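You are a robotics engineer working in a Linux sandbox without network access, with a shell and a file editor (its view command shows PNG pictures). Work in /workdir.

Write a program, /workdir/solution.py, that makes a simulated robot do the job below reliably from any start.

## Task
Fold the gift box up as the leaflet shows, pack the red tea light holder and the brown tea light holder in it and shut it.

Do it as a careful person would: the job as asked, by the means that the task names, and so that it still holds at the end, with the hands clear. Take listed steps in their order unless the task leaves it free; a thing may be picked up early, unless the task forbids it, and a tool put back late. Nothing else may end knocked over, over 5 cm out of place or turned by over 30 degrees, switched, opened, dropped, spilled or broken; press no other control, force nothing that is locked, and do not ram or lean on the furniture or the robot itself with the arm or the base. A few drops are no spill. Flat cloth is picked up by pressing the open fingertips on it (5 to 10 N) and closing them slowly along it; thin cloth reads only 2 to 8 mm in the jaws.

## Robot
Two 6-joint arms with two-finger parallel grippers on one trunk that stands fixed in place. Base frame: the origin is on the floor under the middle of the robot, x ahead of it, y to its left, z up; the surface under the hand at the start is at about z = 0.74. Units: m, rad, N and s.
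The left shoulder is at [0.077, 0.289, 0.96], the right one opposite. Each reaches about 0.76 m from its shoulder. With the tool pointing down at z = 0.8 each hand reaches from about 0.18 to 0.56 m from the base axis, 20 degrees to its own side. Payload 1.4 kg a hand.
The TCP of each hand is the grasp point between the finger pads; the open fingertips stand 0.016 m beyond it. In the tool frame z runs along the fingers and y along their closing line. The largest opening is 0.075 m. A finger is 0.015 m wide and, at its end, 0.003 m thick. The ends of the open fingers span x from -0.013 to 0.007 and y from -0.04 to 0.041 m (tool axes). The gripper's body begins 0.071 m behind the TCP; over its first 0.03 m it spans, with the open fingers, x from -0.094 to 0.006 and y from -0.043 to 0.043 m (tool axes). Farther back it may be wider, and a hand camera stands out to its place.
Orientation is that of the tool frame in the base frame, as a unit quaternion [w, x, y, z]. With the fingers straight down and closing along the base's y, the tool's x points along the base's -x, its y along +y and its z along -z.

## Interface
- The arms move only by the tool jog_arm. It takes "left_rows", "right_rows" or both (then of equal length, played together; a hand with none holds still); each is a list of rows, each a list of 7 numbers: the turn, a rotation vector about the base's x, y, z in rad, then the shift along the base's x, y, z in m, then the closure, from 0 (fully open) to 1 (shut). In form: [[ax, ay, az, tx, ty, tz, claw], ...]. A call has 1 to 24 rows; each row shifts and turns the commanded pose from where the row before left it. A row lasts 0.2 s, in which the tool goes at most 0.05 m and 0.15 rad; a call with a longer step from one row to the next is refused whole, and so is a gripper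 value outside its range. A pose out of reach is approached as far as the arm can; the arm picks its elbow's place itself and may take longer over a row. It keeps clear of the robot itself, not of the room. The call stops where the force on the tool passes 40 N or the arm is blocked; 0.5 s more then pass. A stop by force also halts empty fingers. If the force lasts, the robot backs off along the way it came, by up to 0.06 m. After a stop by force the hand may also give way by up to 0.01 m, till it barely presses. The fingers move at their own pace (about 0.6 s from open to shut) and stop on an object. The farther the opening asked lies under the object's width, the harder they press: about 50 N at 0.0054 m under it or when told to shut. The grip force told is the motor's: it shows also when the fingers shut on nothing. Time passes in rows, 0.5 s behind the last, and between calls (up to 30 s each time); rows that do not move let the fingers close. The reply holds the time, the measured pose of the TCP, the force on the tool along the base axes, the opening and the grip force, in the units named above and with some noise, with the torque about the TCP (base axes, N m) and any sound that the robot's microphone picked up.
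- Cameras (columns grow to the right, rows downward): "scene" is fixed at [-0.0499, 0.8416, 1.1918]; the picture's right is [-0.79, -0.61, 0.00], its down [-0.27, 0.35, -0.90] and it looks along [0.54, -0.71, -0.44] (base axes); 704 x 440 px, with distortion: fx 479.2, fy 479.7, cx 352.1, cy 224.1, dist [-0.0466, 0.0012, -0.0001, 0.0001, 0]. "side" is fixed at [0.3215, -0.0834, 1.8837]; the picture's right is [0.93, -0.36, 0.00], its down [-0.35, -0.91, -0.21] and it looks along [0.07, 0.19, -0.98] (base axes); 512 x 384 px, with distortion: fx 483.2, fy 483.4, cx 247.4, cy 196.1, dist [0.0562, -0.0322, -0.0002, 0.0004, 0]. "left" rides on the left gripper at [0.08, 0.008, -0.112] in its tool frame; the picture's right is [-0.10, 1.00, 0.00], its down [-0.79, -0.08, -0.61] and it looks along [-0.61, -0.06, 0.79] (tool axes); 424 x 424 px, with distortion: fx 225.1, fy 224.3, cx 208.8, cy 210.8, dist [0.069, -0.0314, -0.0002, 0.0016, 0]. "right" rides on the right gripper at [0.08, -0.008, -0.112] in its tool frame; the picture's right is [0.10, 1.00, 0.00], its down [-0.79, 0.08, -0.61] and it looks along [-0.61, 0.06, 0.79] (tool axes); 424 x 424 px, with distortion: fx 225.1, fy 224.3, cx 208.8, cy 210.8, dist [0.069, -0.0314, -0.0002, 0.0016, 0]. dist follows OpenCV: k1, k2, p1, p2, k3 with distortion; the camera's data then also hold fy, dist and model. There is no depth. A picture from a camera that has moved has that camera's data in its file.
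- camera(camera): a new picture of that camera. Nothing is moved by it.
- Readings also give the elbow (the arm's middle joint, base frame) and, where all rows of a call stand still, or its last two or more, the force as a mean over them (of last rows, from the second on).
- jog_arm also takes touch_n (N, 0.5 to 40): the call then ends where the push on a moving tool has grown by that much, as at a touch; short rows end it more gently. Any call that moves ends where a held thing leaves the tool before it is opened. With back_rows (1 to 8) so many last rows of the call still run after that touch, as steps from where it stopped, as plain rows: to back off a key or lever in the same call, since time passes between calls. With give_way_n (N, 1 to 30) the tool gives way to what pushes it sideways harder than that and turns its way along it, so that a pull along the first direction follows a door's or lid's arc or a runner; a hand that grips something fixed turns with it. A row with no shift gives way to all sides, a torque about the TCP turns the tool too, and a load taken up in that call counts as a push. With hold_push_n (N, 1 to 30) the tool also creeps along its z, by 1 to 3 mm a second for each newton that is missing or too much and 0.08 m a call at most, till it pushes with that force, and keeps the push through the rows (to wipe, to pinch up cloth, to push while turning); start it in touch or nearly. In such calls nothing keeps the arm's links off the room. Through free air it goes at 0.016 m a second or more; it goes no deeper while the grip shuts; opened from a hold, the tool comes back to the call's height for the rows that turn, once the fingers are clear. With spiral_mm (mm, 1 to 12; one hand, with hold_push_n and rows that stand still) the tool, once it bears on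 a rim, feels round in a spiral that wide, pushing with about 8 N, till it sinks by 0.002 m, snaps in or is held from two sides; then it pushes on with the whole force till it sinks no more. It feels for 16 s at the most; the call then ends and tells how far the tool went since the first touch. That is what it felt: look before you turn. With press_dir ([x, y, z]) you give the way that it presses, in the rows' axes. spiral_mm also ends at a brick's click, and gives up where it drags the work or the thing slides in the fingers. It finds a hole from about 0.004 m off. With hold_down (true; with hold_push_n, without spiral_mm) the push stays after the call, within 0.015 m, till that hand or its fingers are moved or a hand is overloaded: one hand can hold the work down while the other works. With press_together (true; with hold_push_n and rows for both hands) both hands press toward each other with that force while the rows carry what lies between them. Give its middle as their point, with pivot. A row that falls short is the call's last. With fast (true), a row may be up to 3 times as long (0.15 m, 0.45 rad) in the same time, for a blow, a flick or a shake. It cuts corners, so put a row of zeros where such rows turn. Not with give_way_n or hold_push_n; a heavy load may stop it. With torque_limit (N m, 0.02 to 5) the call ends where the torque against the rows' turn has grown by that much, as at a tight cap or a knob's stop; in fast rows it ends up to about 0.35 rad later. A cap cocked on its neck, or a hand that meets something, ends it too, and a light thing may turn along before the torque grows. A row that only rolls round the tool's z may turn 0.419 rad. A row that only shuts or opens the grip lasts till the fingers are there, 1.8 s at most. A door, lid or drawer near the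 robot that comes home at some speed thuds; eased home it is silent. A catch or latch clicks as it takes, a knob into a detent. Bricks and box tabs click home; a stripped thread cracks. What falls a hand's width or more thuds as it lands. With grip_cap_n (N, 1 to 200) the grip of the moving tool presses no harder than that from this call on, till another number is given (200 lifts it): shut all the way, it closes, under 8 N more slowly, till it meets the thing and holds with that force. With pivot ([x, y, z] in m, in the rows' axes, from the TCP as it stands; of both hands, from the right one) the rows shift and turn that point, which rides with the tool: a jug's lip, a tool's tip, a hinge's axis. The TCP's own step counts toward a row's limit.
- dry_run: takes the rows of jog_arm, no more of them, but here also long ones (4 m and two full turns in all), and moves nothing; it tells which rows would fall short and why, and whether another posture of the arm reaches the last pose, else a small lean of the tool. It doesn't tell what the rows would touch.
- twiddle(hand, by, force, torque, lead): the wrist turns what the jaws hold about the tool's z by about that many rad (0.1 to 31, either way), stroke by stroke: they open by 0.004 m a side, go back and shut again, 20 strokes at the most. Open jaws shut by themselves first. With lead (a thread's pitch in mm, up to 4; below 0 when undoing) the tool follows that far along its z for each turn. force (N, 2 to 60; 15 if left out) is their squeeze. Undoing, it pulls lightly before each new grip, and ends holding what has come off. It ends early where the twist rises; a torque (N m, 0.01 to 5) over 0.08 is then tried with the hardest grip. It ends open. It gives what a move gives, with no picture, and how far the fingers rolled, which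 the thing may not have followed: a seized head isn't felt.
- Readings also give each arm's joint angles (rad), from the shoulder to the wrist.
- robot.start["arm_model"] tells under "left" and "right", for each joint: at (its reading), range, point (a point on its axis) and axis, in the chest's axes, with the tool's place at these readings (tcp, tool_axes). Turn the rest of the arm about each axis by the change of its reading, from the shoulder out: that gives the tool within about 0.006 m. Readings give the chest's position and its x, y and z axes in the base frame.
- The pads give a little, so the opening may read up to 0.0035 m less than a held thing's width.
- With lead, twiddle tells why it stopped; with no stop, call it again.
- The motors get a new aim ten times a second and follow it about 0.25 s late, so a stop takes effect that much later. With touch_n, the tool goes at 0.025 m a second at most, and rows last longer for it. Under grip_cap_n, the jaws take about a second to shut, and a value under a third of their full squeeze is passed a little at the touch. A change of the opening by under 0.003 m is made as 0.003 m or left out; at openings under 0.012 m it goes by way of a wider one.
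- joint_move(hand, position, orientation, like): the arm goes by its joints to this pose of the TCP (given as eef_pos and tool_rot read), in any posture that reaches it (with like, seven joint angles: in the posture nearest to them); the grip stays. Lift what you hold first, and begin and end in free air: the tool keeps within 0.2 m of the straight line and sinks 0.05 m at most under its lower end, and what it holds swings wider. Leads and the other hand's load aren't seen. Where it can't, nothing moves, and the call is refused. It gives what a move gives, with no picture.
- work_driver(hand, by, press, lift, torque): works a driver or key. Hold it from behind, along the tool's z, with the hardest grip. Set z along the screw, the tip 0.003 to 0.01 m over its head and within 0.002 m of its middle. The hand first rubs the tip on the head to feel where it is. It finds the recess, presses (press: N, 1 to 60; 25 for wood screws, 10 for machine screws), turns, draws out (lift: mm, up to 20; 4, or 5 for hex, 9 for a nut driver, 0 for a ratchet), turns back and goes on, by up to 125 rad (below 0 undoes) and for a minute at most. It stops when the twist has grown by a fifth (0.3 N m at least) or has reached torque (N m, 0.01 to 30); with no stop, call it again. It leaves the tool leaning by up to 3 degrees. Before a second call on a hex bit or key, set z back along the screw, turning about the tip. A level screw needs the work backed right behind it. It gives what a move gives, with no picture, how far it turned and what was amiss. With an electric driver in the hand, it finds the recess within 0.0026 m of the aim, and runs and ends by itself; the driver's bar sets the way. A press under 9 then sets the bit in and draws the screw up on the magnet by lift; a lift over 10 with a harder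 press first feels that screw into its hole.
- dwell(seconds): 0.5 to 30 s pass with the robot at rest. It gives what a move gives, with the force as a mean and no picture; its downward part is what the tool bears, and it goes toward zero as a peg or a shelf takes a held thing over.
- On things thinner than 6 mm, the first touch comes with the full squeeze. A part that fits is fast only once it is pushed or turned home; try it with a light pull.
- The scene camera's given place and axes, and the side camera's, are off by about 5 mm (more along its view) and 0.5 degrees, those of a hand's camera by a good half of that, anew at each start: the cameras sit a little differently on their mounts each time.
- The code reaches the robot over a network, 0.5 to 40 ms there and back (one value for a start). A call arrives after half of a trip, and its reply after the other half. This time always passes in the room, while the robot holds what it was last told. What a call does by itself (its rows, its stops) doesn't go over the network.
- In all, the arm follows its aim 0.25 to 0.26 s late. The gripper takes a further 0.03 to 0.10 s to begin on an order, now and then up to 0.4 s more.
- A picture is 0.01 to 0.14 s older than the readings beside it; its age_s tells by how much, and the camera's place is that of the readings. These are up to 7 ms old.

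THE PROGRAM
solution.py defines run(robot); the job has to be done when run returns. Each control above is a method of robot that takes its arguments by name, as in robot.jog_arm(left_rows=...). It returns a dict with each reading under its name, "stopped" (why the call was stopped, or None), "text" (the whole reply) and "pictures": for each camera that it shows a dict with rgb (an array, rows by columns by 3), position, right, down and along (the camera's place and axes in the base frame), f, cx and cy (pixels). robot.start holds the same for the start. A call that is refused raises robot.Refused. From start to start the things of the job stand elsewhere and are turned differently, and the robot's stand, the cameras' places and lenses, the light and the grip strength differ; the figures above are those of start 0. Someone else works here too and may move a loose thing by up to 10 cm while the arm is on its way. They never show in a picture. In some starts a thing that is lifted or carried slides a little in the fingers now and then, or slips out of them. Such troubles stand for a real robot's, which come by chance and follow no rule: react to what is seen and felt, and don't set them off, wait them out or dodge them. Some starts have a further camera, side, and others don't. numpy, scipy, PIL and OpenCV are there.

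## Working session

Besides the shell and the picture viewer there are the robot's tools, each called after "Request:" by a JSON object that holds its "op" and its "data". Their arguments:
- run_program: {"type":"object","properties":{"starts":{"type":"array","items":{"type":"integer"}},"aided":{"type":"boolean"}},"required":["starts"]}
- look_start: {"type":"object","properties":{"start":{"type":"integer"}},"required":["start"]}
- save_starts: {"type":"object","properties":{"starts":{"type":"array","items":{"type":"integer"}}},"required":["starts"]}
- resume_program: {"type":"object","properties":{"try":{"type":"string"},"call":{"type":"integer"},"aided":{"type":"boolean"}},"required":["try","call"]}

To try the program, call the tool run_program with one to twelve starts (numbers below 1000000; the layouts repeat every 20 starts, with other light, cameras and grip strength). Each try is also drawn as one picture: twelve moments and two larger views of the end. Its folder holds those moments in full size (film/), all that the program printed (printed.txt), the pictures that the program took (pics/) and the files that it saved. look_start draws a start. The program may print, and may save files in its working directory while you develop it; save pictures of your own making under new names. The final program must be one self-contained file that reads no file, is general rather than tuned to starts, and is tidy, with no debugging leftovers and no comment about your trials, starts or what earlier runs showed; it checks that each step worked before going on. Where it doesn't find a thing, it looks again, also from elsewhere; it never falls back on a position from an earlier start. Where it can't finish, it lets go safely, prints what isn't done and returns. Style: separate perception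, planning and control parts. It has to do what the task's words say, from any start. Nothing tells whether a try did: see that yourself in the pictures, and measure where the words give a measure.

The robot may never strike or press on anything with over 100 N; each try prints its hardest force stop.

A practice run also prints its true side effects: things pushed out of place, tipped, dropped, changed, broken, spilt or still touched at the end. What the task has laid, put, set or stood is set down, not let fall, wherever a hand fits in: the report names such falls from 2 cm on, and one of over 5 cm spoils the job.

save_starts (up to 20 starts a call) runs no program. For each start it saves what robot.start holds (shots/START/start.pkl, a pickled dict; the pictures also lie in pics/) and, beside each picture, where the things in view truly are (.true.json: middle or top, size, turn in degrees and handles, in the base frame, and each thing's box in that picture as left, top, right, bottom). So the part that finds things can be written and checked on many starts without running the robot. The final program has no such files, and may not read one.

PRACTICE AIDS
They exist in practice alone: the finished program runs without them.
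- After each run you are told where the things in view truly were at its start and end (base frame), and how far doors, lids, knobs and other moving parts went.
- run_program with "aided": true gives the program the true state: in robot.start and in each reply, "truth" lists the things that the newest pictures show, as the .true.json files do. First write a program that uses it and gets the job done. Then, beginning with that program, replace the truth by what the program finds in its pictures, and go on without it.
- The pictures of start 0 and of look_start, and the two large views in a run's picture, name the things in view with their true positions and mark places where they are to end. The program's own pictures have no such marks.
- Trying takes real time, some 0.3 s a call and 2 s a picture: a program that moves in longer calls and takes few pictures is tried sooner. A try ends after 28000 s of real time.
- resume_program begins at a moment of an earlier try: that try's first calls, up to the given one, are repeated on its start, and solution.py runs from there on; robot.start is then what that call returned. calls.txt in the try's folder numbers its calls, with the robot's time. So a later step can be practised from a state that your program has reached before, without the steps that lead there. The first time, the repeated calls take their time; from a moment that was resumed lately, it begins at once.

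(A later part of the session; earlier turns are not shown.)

View /workdir/view/scenes.png

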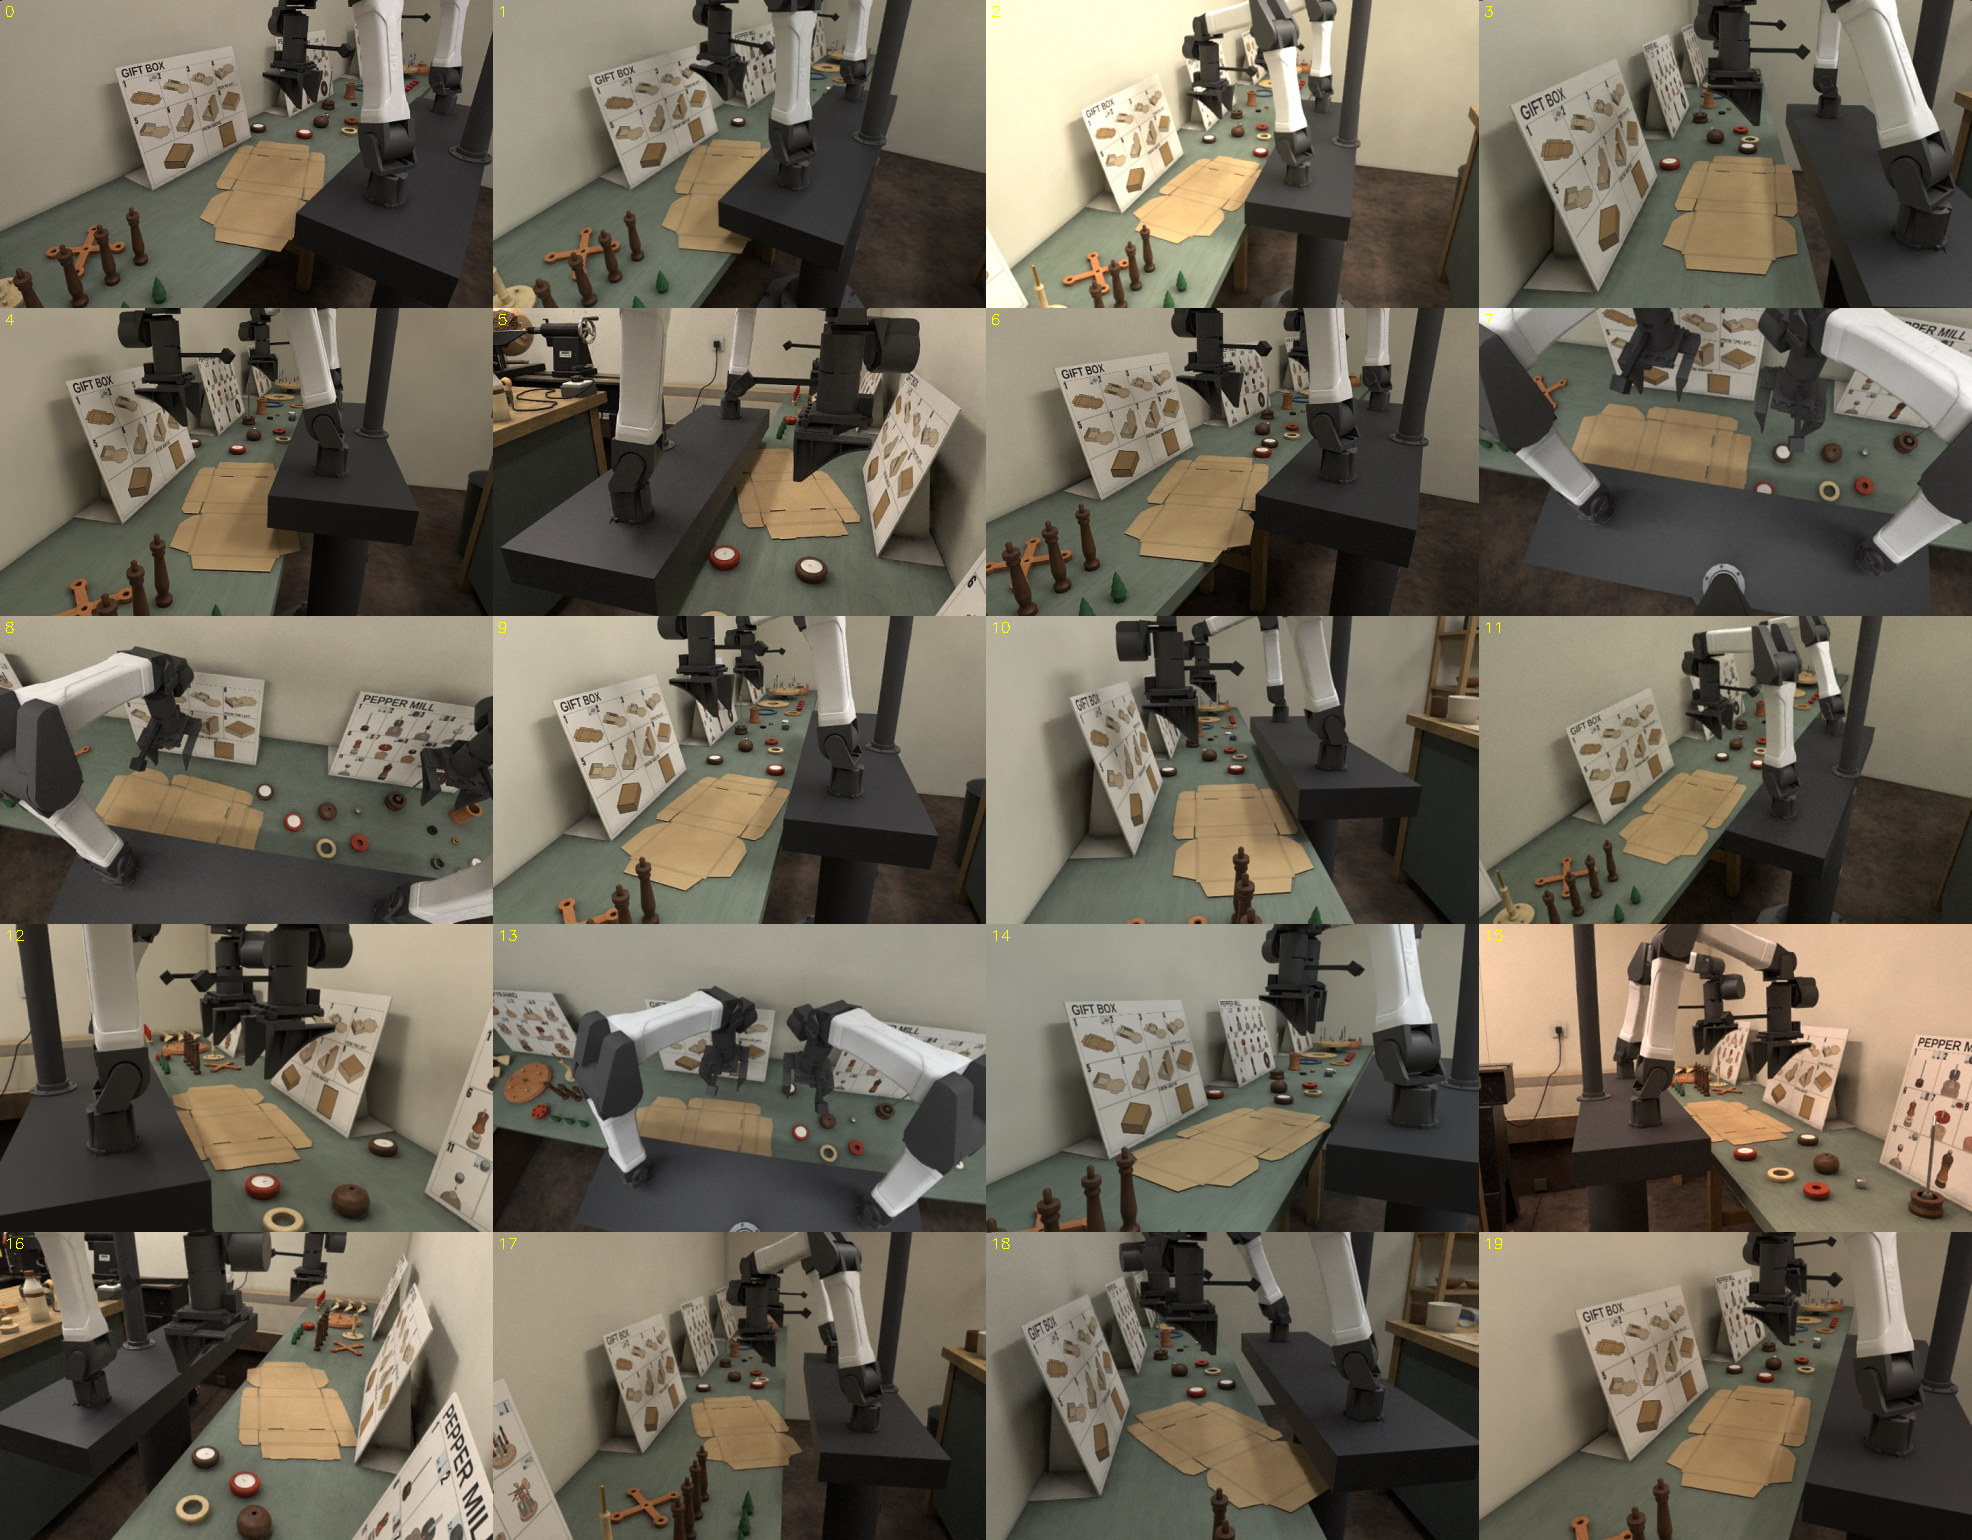

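View /workdir/view/sides.png

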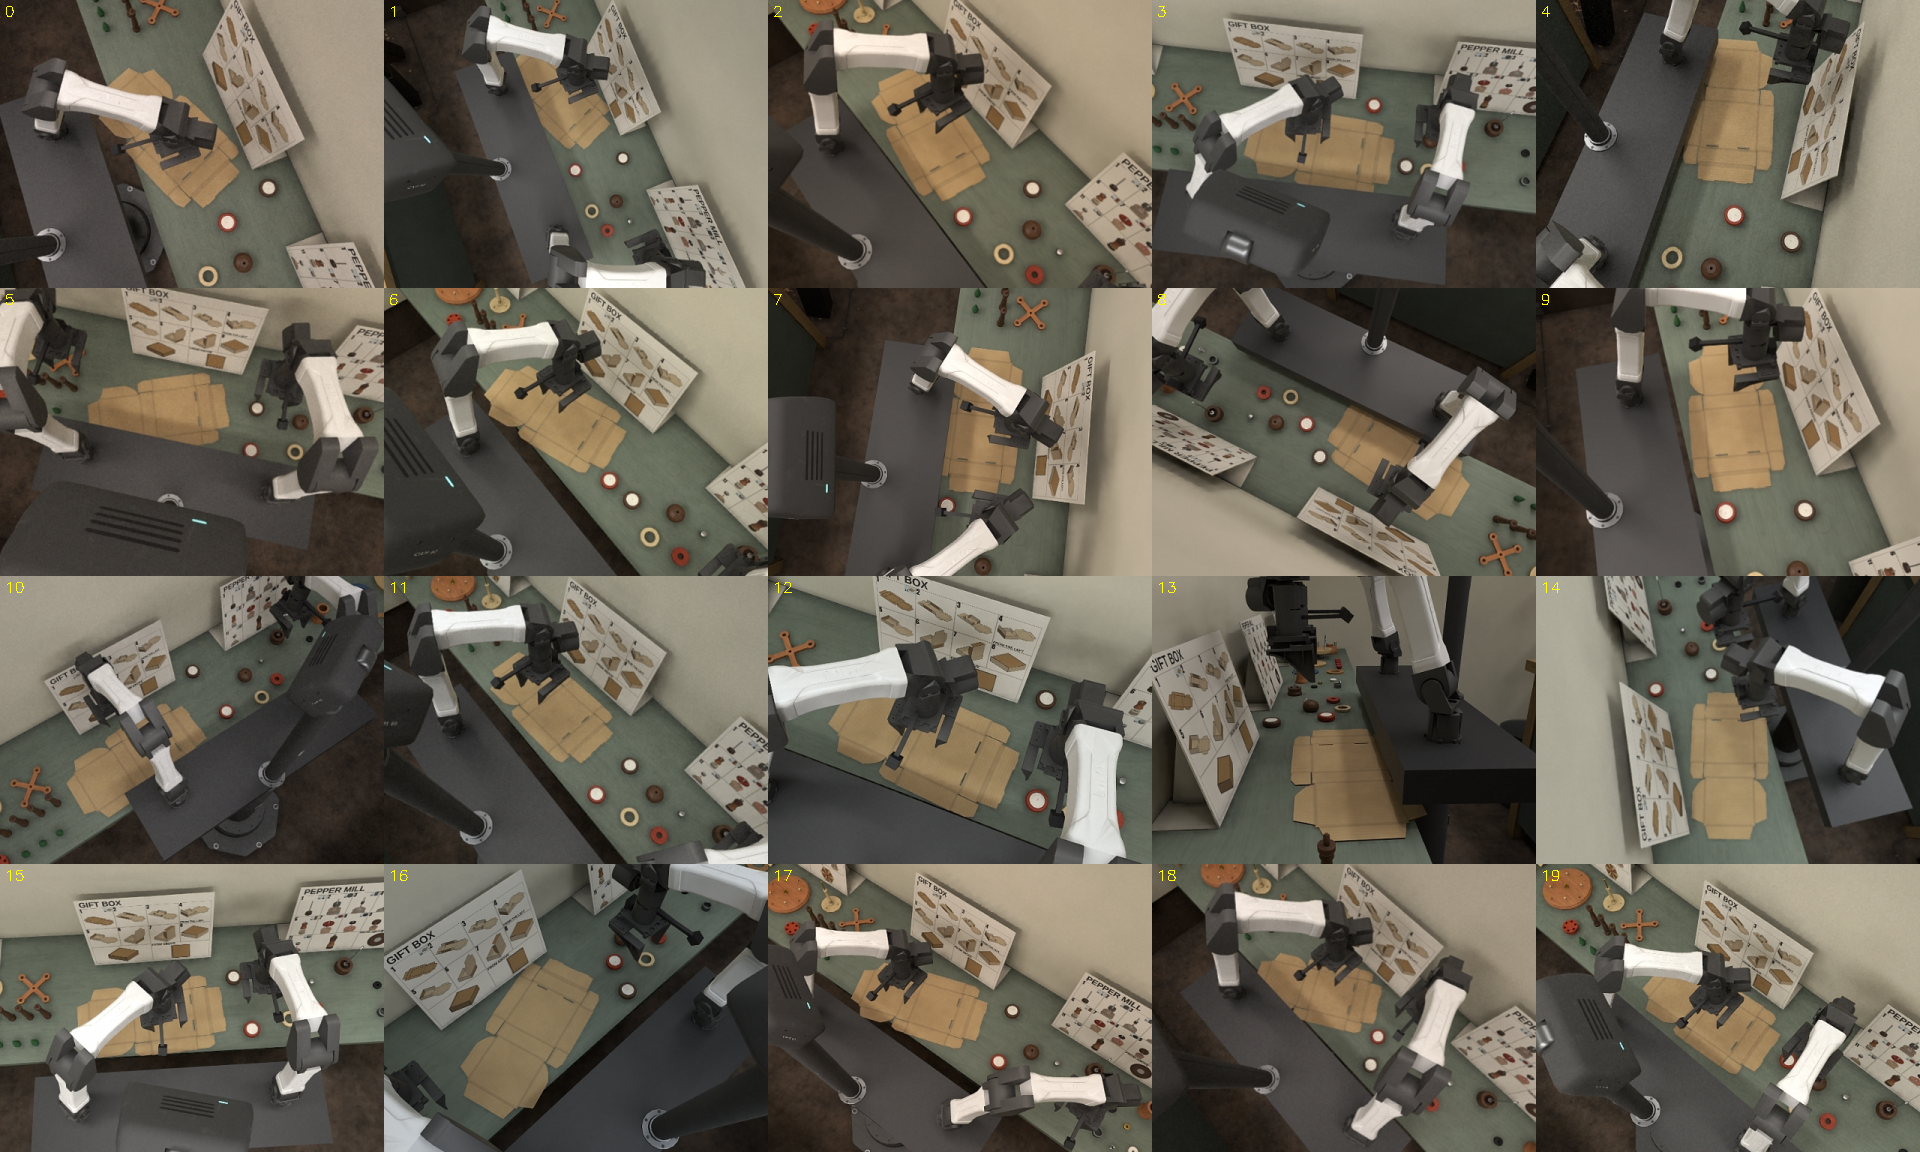

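View /workdir/view/a.png

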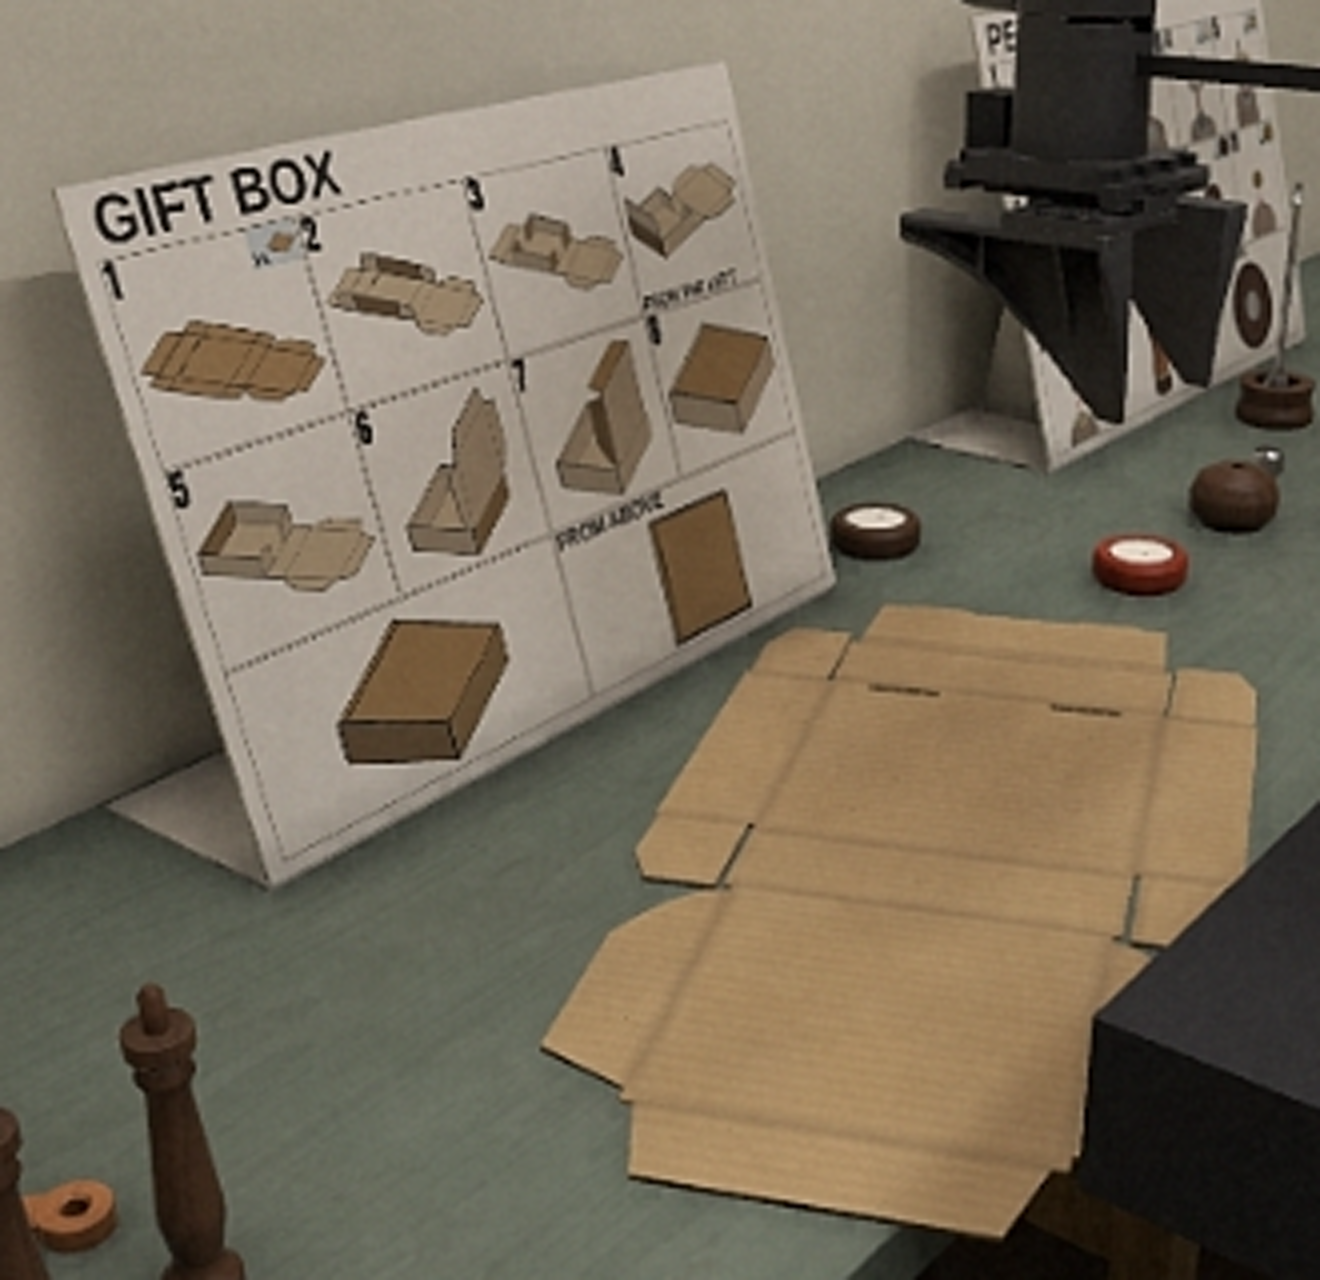

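```bash
cd /workdir; python3 - <<'E'
import json,glob,numpy as np,pickle
from collections import defaultdict
G=defaultdict(list)
for s in range(20):
    T={}
    for f in glob.glob(f'/workdir/shots/{s}/pics/*.true.json'):
        for t in json.load(open(f))['things']:
            T[t['name']]=t
    b=T['gift box']; c=np.array(b['centre']); a=np.radians(b['yaw'])
    R=np.array([[np.cos(a),-np.sin(a),0],[np.sin(a),np.cos(a),0],[0,0,1]])
    for k,t in T.items():
        if k.startswith('gift box '):
            for key in ('centre','pivot','top'):
                if key in t: G[(k,key)].append(R.T@(np.array(t[key])-c))
            if 'handles' in t: G[(k,'handle')].append(R.T@(np.array(t['handles'][0])-c))
            if 'axis' in t: G[(k,'axis')].append(R.T@np.array(t['axis'])/1000)
            if 'shut_open' in t: G[(k,'so')].append(np.array(t['shut_open']+[t['now']])/1000)
    d=pickle.load(open(f'shots/{s}/start.pkl','rb'))
    print(s,d['left_eef_pos'],d['right_eef_pos'],d['chest position'],list(d['pictures']),d['pictures']['scene']['position'],d['pictures']['side']['position'], d['pictures']['left']['f'])
for k in sorted(G): print(k,len(G[k]),np.round(1000*np.mean(G[k],0),1),np.round(1000*np.std(G[k],0),1))
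E
```

```text
0 [0.3121, 0.1166, 0.9516] [0.2714, -0.4524, 0.9942] [-0.0, -0.0, 0.9601] ['scene', 'right', 'left', 'side'] [-0.0499  0.8416  1.1918] [ 0.3215 -0.0834  1.8837] 225.1
1 [0.292, 0.1606, 0.9798] [0.283, -0.4297, 0.9896] [-0.0, 0.0001, 0.9599] ['scene', 'right', 'left', 'side'] [-0.1076  0.8599  1.2411] [ 0.1901 -0.1312  1.8535] 225.1
2 [0.3065, 0.1345, 0.9779] [0.2731, -0.4539, 0.9499] [-0.0, 0.0001, 0.9602] ['scene', 'right', 'left', 'side'] [-0.0613  1.2046  1.3483] [ 0.0727 -0.2638  1.8105] 225.1
3 [0.2731, -0.0003, 0.9527] [0.2923, -0.351, 0.9793] [0.0, 0.0, 0.9599] ['scene', 'right', 'left', 'side'] [0.3108 0.7539 1.1572] [-0.0539 -0.1213  2.0589] 225.1
4 [0.3604, 0.2761, 0.9507] [0.2895, -0.421, 0.9492] [-0.0001, -0.0001, 0.9601] ['scene', 'right', 'left', 'side'] [0.0762 0.9671 1.1276] [ 0.3868 -0.3116  1.8069] 225.1
5 [0.3021, 0.3933, 0.9478] [0.3212, -0.2292, 0.9513] [0.0, 0.0, 0.9599] ['scene', 'right', 'left', 'side'] [ 0.352  -0.7476  1.1658] [ 0.0576 -0.0261  1.7569] 225.1
6 [0.3263, 0.222, 0.9505] [0.2951, -0.4104, 0.9492] [0.0, 0.0, 0.96] ['scene', 'right', 'left', 'side'] [-0.0511  0.9237  1.1258] [ 0.0587 -0.1717  1.8121] 225.1
7 [0.2866, 0.1766, 1.0148] [0.2659, -0.0618, 0.973] [0.0, 0.0001, 0.96] ['scene', 'right', 'left', 'side'] [0.0072 0.0092 1.4747] [ 0.2138 -0.0043  2.0854] 225.1
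8 [0.3148, 0.2399, 0.9506] [0.3028, -0.3907, 0.9725] [0.0001, -0.0, 0.9601] ['scene', 'right', 'left', 'side'] [0.0211 0.0105 1.486 ] [0.4231 0.0986 1.8296] 225.1
9 [0.3307, 0.2185, 0.996] [0.3724, -0.455, 0.9499] [-0.0, 0.0002, 0.96] ['scene', 'right', 'left', 'side'] [0.1079 0.9525 1.1551] [ 0.1719 -0.3051  1.8119] 225.1
10 [0.3586, 0.3259, 0.9505] [0.3112, -0.3656, 0.9465] [-0.0, -0.0, 0.9599] ['scene', 'right', 'left', 'side'] [0.32   1.0473 1.0893] [-0.1699  0.4183  2.1134] 225.1
11 [0.2864, 0.173, 1.0017] [0.3555, -0.4824, 0.9497] [-0.0001, -0.0, 0.96] ['scene', 'right', 'left', 'side'] [-0.1601  1.1322  1.428 ] [ 0.0561 -0.2745  1.8051] 225.1
12 [0.274, -0.0039, 0.9525] [0.2793, -0.2785, 0.9513] [0.0, 0.0001, 0.96] ['scene', 'right', 'left', 'side'] [ 0.0663 -0.8258  1.0978] [ 0.0659 -0.1583  1.7283] 225.1
13 [0.3154, 0.1069, 0.9513] [0.3152, -0.1078, 0.9509] [0.0, 0.0001, 0.96] ['scene', 'right', 'left', 'side'] [0.023  0.0101 1.4878] [0.2922 0.9535 1.1295] 225.1
14 [0.2666, 0.0669, 0.9774] [0.2893, -0.1633, 0.9921] [0.0001, -0.0001, 0.9601] ['scene', 'right', 'left', 'side'] [0.0897 0.9232 1.0415] [0.4686 0.3467 1.7513] 225.1
15 [0.2698, 0.0368, 0.9756] [0.3386, -0.2599, 0.9514] [-0.0001, -0.0, 0.9601] ['scene', 'right', 'left', 'side'] [-0.0181 -1.1128  1.0923] [-0.012  -0.0099  2.0671] 225.1
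16 [0.3073, 0.3742, 0.9491] [0.2789, -0.2783, 0.9772] [-0.0001, -0.0001, 0.96] ['scene', 'right', 'left', 'side'] [ 0.5574 -0.7586  1.2005] [0.0455 0.2155 1.7109] 225.1
17 [0.2671, 0.056, 0.9517] [0.2531, -0.5911, 0.9529] [-0.0, -0.0002, 0.9599] ['scene', 'right', 'left', 'side'] [0.2401 1.1323 1.205 ] [-0.072  -0.4187  2.1176] 225.1
18 [0.3167, 0.1022, 0.9511] [0.3816, -0.1837, 0.9496] [0.0, 0.0001, 0.96] ['scene', 'right', 'left', 'side'] [0.3853 0.8944 1.1402] [ 0.1011 -0.172   1.7066] 225.1
19 [0.2718, 0.0306, 0.9522] [0.295, -0.2633, 1.0148] [-0.0, -0.0002, 0.96] ['scene', 'right', 'left', 'side'] [0.1148 0.8407 1.1502] [-0.0203 -0.2718  2.0477] 225.1
('gift box back wall', 'axis') 18 [ 1. -0.  0.] [0. 0. 0.]
('gift box back wall', 'centre') 18 [  0.3 105.7   0. ] [0.8 0.4 0. ]
('gift box back wall', 'pivot') 18 [ 0.1 81.6  0. ] [0.7 0.4 0. ]
('gift box back wall', 'so') 18 [90.  0.  0.] [0. 0. 0.]
('gift box front wall', 'axis') 13 [-1.  0.  0.] [0. 0. 0.]
('gift box front wall', 'centre') 13 [-1.000e-01 -1.059e+02  0.000e+00] [0.7 0.5 0. ]
('gift box front wall', 'pivot') 13 [ -0.2 -81.9   0. ] [0.5 0.5 0. ]
('gift box front wall', 'so') 13 [90.  0.  0.] [0. 0. 0.]
('gift box inner wall', 'axis') 11 [-1.  0.  0.] [0. 0. 0.]
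('gift box inner wall', 'centre') 11 [  -0.2 -160.2    0. ] [0.9 0.4 0. ]
('gift box inner wall', 'handle') 11 [  -0.5 -176.     0. ] [1.1 0.5 0. ]
('gift box inner wall', 'pivot') 11 [  -0.3 -136.6    0. ] [1.  0.4 0. ]
('gift box inner wall', 'so') 11 [90.  0.  0.] [0. 0. 0.]
('gift box inside', 'top') 20 [0.1 1.5 2. ] [0.4 0.5 0. ]
('gift box leaflet', 'centre') 8 [252.   -1.2 146. ] [26.  71.8  0. ]
('gift box left back ear', 'axis') 14 [ 1. -0.  0.] [0. 0. 0.]
('gift box left back ear', 'centre') 14 [-110.3  105.2    0. ] [0.8 0.9 0. ]
('gift box left back ear', 'handle') 14 [-100.7  125.8    0. ] [0.9 0.7 0. ]
('gift box left back ear', 'pivot') 14 [-111.2   78.1    0. ] [0.7 0.8 0. ]
('gift box left back ear', 'so') 14 [90.  0.  0.] [0. 0. 0.]
('gift box left front ear', 'axis') 14 [-1.  0.  0.] [0. 0. 0.]
('gift box left front ear', 'centre') 14 [-110.7 -107.5    0. ] [0.5 0.8 0. ]
('gift box left front ear', 'handle') 14 [-101.1 -130.3    0. ] [0.7 0.6 0. ]
('gift box left front ear', 'pivot') 14 [-111.4  -78.3    0. ] [0.4 0.8 0. ]
('gift box left front ear', 'so') 14 [90.  0.  0.] [0. 0. 0.]
('gift box left lid wing', 'axis') 5 [0. 1. 0.] [0. 0. 0.]
('gift box left lid wing', 'centre') 5 [-100.   209.6    0. ] [1.1 0.8 0. ]
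('gift box left lid wing', 'handle') 5 [-113.9  220.3    0. ] [1.4 0.8 0. ]
('gift box left lid wing', 'pivot') 5 [-81.7 206.5   0. ] [1.3 0.6 0. ]
('gift box left lid wing', 'so') 5 [90.  0.  0.] [0. 0. 0.]
('gift box left side', 'axis') 15 [0. 1. 0.] [0. 0. 0.]
('gift box left side', 'centre') 15 [-110.9   -0.     0. ] [0.4 0.8 0. ]
('gift box left side', 'pivot') 15 [-86.5  -0.    0. ] [0.4 0.7 0. ]
('gift box left side', 'so') 15 [90.  0.  0.] [0. 0. 0.]
('gift box lid', 'axis') 10 [ 1. -0.  0.] [0. 0. 0.]
('gift box lid', 'centre') 10 [  0.7 206.1   0. ] [1.4 0.4 0. ]
('gift box lid', 'pivot') 10 [  0.5 129.7   0. ] [1.  0.5 0. ]
('gift box lid', 'so') 10 [90.  0.  0.] [0. 0. 0.]
('gift box lid flap', 'axis') 3 [ 1. -0.  0.] [0. 0. 0.]
('gift box lid flap', 'centre') 3 [  1.7 301.9   0. ] [0.4 0.4 0. ]
('gift box lid flap', 'handle') 3 [  1.8 314.6   0. ] [0.5 0.4 0. ]
('gift box lid flap', 'pivot') 3 [  1.6 282.2   0. ] [0.7 0.1 0. ]
('gift box lid flap', 'so') 3 [90.  0.  0.] [0. 0. 0.]
('gift box right back ear', 'axis') 12 [ 1. -0.  0.] [0. 0. 0.]
('gift box right back ear', 'centre') 12 [110.8 104.6   0. ] [0.8 0.7 0. ]
('gift box right back ear', 'handle') 12 [106.7 125.2   0. ] [0.8 0.5 0. ]
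('gift box right back ear', 'pivot') 12 [111.5  77.8   0. ] [0.5 0.8 0. ]
('gift box right back ear', 'so') 12 [90.  0.  0.] [0. 0. 0.]
('gift box right front ear', 'axis') 8 [-1.  0.  0.] [0. 0. 0.]
('gift box right front ear', 'centre') 8 [ 110.2 -107.6    0. ] [0.7 0.4 0. ]
('gift box right front ear', 'handle') 8 [ 105.9 -130.6    0. ] [0.7 0.6 0. ]
('gift box right front ear', 'pivot') 8 [110.9 -78.4   0. ] [0.3 0.6 0. ]
('gift box right front ear', 'so') 8 [90.  0.  0.] [0. 0. 0.]
('gift box right lid wing', 'axis') 6 [-0. -1.  0.] [0. 0. 0.]
('gift box right lid wing', 'centre') 6 [101.5 208.6   0. ] [0.7 0.7 0. ]
('gift box right lid wing', 'handle') 6 [115.3 219.6   0. ] [0.7 0.6 0. ]
('gift box right lid wing', 'pivot') 6 [ 83.3 206.    0. ] [0.7 0.7 0. ]
('gift box right lid wing', 'so') 6 [90.  0.  0.] [0. 0. 0.]
('gift box right side', 'axis') 15 [-0. -1.  0.] [0. 0. 0.]
('gift box right side', 'centre') 15 [110.4  -0.2   0. ] [0.4 0.7 0. ]
('gift box right side', 'pivot') 15 [86.3 -0.3  0. ] [0.3 0.6 0. ]
('gift box right side', 'so') 15 [90.  0.  0.] [0. 0. 0.]
('gift box wall top', 'axis') 13 [-1.  0.  0.] [0. 0. 0.]
('gift box wall top', 'centre') 13 [  -0.3 -133.3    0. ] [0.7 0.6 0. ]
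('gift box wall top', 'pivot') 13 [  -0.5 -130.     0. ] [0.9 0.4 0. ]
('gift box wall top', 'so') 13 [90.  0.  0.] [0. 0. 0.]
```

```bash
cd /workdir; cat > solution.py <<'E'
import numpy as np, os, sys
from scipy.spatial.transform import Rotation as Ro
def quatR(q): return Ro.from_quat([q[1],q[2],q[3],q[0]]).as_matrix()
DOWN=np.diag([-1.,1,-1])
def run(robot):
    print(os.getcwd(), os.listdir('.'), os.path.exists('/workdir/tools'), sys.version)
    print([a for a in dir(robot) if not a.startswith('_')])
    st={'r':robot.start}
    def go(h,p,R,claw=0,**k):
        r=st['r']; p0=np.array(r[h+'_eef_pos']); R0=quatR(r[h+'_tool_rot'])
        rv=Ro.from_matrix(R@R0.T).as_rotvec(); d=np.array(p)-p0
        n=int(max(1,np.ceil(np.linalg.norm(rv)/0.12),np.ceil(np.linalg.norm(d)/0.03)))
        rows=[list(rv/n)+list(d/n)+[claw]]*n
        r=robot.jog_arm(**{h+'_rows':rows},**k); st['r']=r
        print('goal',p); print(r['text']); print(r.keys(), list(r['pictures']))
        return r
    Ry=lambda a:Ro.from_rotvec([0,np.radians(a),0]).as_matrix()
    Rz=lambda a:Ro.from_rotvec([0,0,np.radians(a)]).as_matrix()
    go('left',[0.40,0.12,1.0],DOWN)
    robot.camera(camera='left')
    go('left',[0.40,0.25,1.0],DOWN)
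    robot.camera(camera='left')
    go('left',[0.47,0.25,1.0],Ry(-50)@DOWN)
    robot.camera(camera='left')
    go('left',[0.53,0.32,1.02],Ry(-50)@DOWN)
    robot.camera(camera='left')
    go('left',[0.53,0.2,1.02],Ry(-50)@DOWN)
    robot.camera(camera='left')
    go('left',[0.53,0.1,1.02],Ry(-50)@DOWN)
    robot.camera(camera='left')
    go('left',[0.53,0.1,0.95],Ry(-55)@DOWN)
    robot.camera(camera='left')
    go('left',[0.53,0.2,0.95],Ry(-55)@DOWN)
    robot.camera(camera='left')
    go('left',[0.53,0.32,0.95],Ry(-55)@DOWN)
    r=robot.camera(camera='left')
    print(r.keys(), r['text'])
    go('left',[0.35,0.32,0.95],DOWN)
    robot.camera(camera='scene')
E
```

```text
(no output)
```

Request:
{"op": "run_program", "data": {"starts": [0], "aided": true}}

```text
start 0: the program ran to its end; ended at 16 s after 20 calls; force stops 0; side effects: none; picture: runs/002_start0/film.png
truly, at the start (base frame, m): gift box middle [0.386, 0.145, 0.741], turned 23.0 degrees; tea light holder middle [0.436, -0.12, 0.749], turned 142.0 degrees; gift box inside top [0.385, 0.146, 0.743], turned 23.0 degrees; tea light holder middle [0.593, -0.068, 0.749], turned -109.0 degrees; gift box left side middle [0.284, 0.101, 0.741], turned to 0.0 degrees (shut 90.0, open 0.0); gift box left back ear middle [0.243, 0.198, 0.741], turned to 0.0 degrees (shut 90.0, open 0.0); gift box left front ear middle [0.326, 0.003, 0.741], turned to -0.0 degrees (shut 90.0, open 0.0); gift box back wall middle [0.344, 0.242, 0.741], turned to -0.0 degrees (shut 90.0, open 0.0); gift box front wall middle [0.427, 0.048, 0.741], turned to -0.0 degrees (shut 90.0, open 0.0); gift box wall top middle [0.438, 0.023, 0.741], turned to -0.0 degrees (shut 90.0, open 0.0); gift box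 inner wall middle [0.449, -0.002, 0.741], turned to 0.0 degrees (shut 90.0, open 0.0); gift box right side middle [0.487, 0.189, 0.741], turned to 0.0 degrees (shut 90.0, open 0.0); mill collar middle [0.355, -0.338, 0.748], turned -90.0 degrees; gift box left lid wing middle [0.211, 0.298, 0.741], turned to 0.0 degrees (shut 90.0, open 0.0); gift box right back ear middle [0.446, 0.285, 0.741], turned to 0.0 degrees (shut 90.0, open 0.0); gift box lid middle [0.304, 0.334, 0.741], turned to -0.0 degrees (shut 90.0, open 0.0)
truly, at the end (base frame, m): gift box middle [0.386, 0.145, 0.741], turned 23.0 degrees; tea light holder middle [0.436, -0.12, 0.749], turned 142.0 degrees; gift box inside top [0.385, 0.146, 0.743], turned 23.0 degrees; tea light holder middle [0.593, -0.068, 0.749], turned -109.0 degrees; gift box lid middle [0.304, 0.334, 0.741], turned to -0.0 degrees (shut 90.0, open 0.0); gift box back wall middle [0.344, 0.242, 0.741], turned to -0.0 degrees (shut 90.0, open 0.0); gift box right lid wing middle [0.395, 0.377, 0.741], turned to 0.0 degrees (shut 90.0, open 0.0); gift box right back ear middle [0.446, 0.285, 0.741], turned to 0.0 degrees (shut 90.0, open 0.0); gift box lid flap middle [0.266, 0.423, 0.741], turned to 0.0 degrees (shut 90.0, open 0.0); gift box left lid wing middle [0.211, 0.298, 0.741], turned to 0.0 degrees (shut 90.0, open 0.0); gift box left back ear middle [0.243, 0.198, 0.741], turned to 0.0 degrees (shut 90.0, open 0.0); mill collar middle [0.355, -0.338, 0.748], turned -90.0 degrees; gift box right side middle [0.487, 0.189, 0.741], turned to 0.0 degrees (shut 90.0, open 0.0); gift box leaflet middle [0.629, 0.213, 0.887], turned -89.0 degrees; gift box left side middle [0.284, 0.101, 0.741], turned to 0.0 degrees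 (shut 90.0, open 0.0); pyramid post middle [0.39, 0.592, 0.8], turned -90.0 degrees
truly, parts that move: gift box left side turns from 90 (shut) to 0 (open) degrees: 0 at the start, 0 to 0 on the way, 0 at the end; gift box left back ear turns from 90 (shut) to 0 (open) degrees: 0 at the start, 0 to 0 on the way, 0 at the end; gift box left front ear turns from 90 (shut) to 0 (open) degrees: -0 at the start, -0 to -0 on the way, -0 at the end; gift box back wall turns from 90 (shut) to 0 (open) degrees: -0 at the start, -0 to -0 on the way, -0 at the end; gift box front wall turns from 90 (shut) to 0 (open) degrees: -0 at the start, -0 to -0 on the way, -0 at the end; gift box wall top turns from 90 (shut) to 0 (open) degrees: -0 at the start, -0 to -0 on the way, -0 at the end; gift box inner wall turns from 90 (shut) to 0 (open) degrees: 0 at the start, 0 to 0 on the way, 0 at the end; gift box right side turns from 90 (shut) to 0 (open) degrees: 0 at the start, 0 to 0 on the way, 0 at the end
t: [0.463, -0.001, 0.887, 0.001]
left_wrist_force: [1.8, -0.4, 1.0]
left_moment: [-0.01, 0.02, 0.13]
left_gripper_width: 0.0749
left_grasp_force: 0.2
left_joint angles: [-0.056, 0.171, 0.0, 2.028, -0.017, 1.527, -0.03]
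left_elbow: [0.125, 0.3039, 1.22]
right_eef_pos: [0.2714, -0.4525, 0.9942]
right_tool_rot: [-0.001, 0.0, 1.0, -0.005]
right_wrist_force: [0.1, 0.7, 0.2]
right_moment: [0.05, -0.01, -0.01]
right_gripper_width: 0.0749
right_grasp_force: 0.1
right_joint angles: [-0.532, 0.094, 0.0, 1.672, 1.374, 1.58, -0.532]
right_elbow: [0.0982, -0.3231, 1.223]
left joints allow a turn about the tool's z of: [2.094, -2.094]
chest position: [-0.0, -0.0, 0.9601]
chest axes: [[1.0, 0.0, 0.0], [0.0, 1.0, 0.0], [0.0, 0.0, 1.0]]
dict_keys(['stopped', 'text', 'clock', 'left_eef_pos', 'left_tool_rot', 'left_wrist_force', 'left_moment', 'left_gripper_width', 'left_grasp_force', 'left_joint angles', 'left_elbow', 'right_eef_pos', 'right_tool_rot', 'right_wrist_force', 'right_moment', 'right_gripper_width', 'right_grasp_force', 'right_joint angles', 'right_elbow', "left joints allow a turn about the tool's z of", 'chest position', 'chest axes', 'truth', 'pictures']) []
dict_keys(['stopped', 'text', 'taken', 'truth', 'pictures']) taken
goal [0.35, 0.32, 0.95]
clock: 16.1
left_eef_pos: [0.3497, 0.3182, 0.9528]
left_tool_rot: [0.0, -0.001, 1.0, -0.003]
left_wrist_force: [0.5, -0.9, -0.1]
left_moment: [-0.08, 0.0, 0.03]
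left_gripper_width: 0.0749
left_grasp_force: 0.0
left_joint angles: [-0.058, 0.239, 0.0, 1.663, 1.237, 1.566, -0.056]
left_elbow: [0.143, 0.305, 1.2161]
right_eef_pos: [0.2714, -0.4525, 0.9942]
right_tool_rot: [-0.001, 0.0, 1.0, -0.005]
right_wrist_force: [0.2, 0.2, -0.6]
right_moment: [-0.02, 0.01, 0.03]
right_gripper_width: 0.0749
right_grasp_force: 0.0
right_joint angles: [-0.532, 0.094, 0.0, 1.672, 1.374, 1.58, -0.532]
right_elbow: [0.0982, -0.3231, 1.223]
left joints allow a turn about the tool's z of: [2.094, -2.094]
chest position: [-0.0, -0.0, 0.9601]
chest axes: [[1.0, 0.0, 0.0], [0.0, 1.0, 0.0], [0.0, 0.0, 1.0]]
dict_keys(['stopped', 'text', 'clock', 'left_eef_pos', 'left_tool_rot', 'left_wrist_force', 'left_moment', 'left_gripper_width', 'left_grasp_force', 'left_joint angles', 'left_elbow', 'right_eef_pos', 'right_tool_rot', 'right_wrist_force', 'right_moment', 'right_gripper_width', 'right_grasp_force', 'right_joint angles', 'right_elbow', "left joints allow a turn about the tool's z of", 'chest position', 'chest axes', 'truth', 'pictures']) []
```

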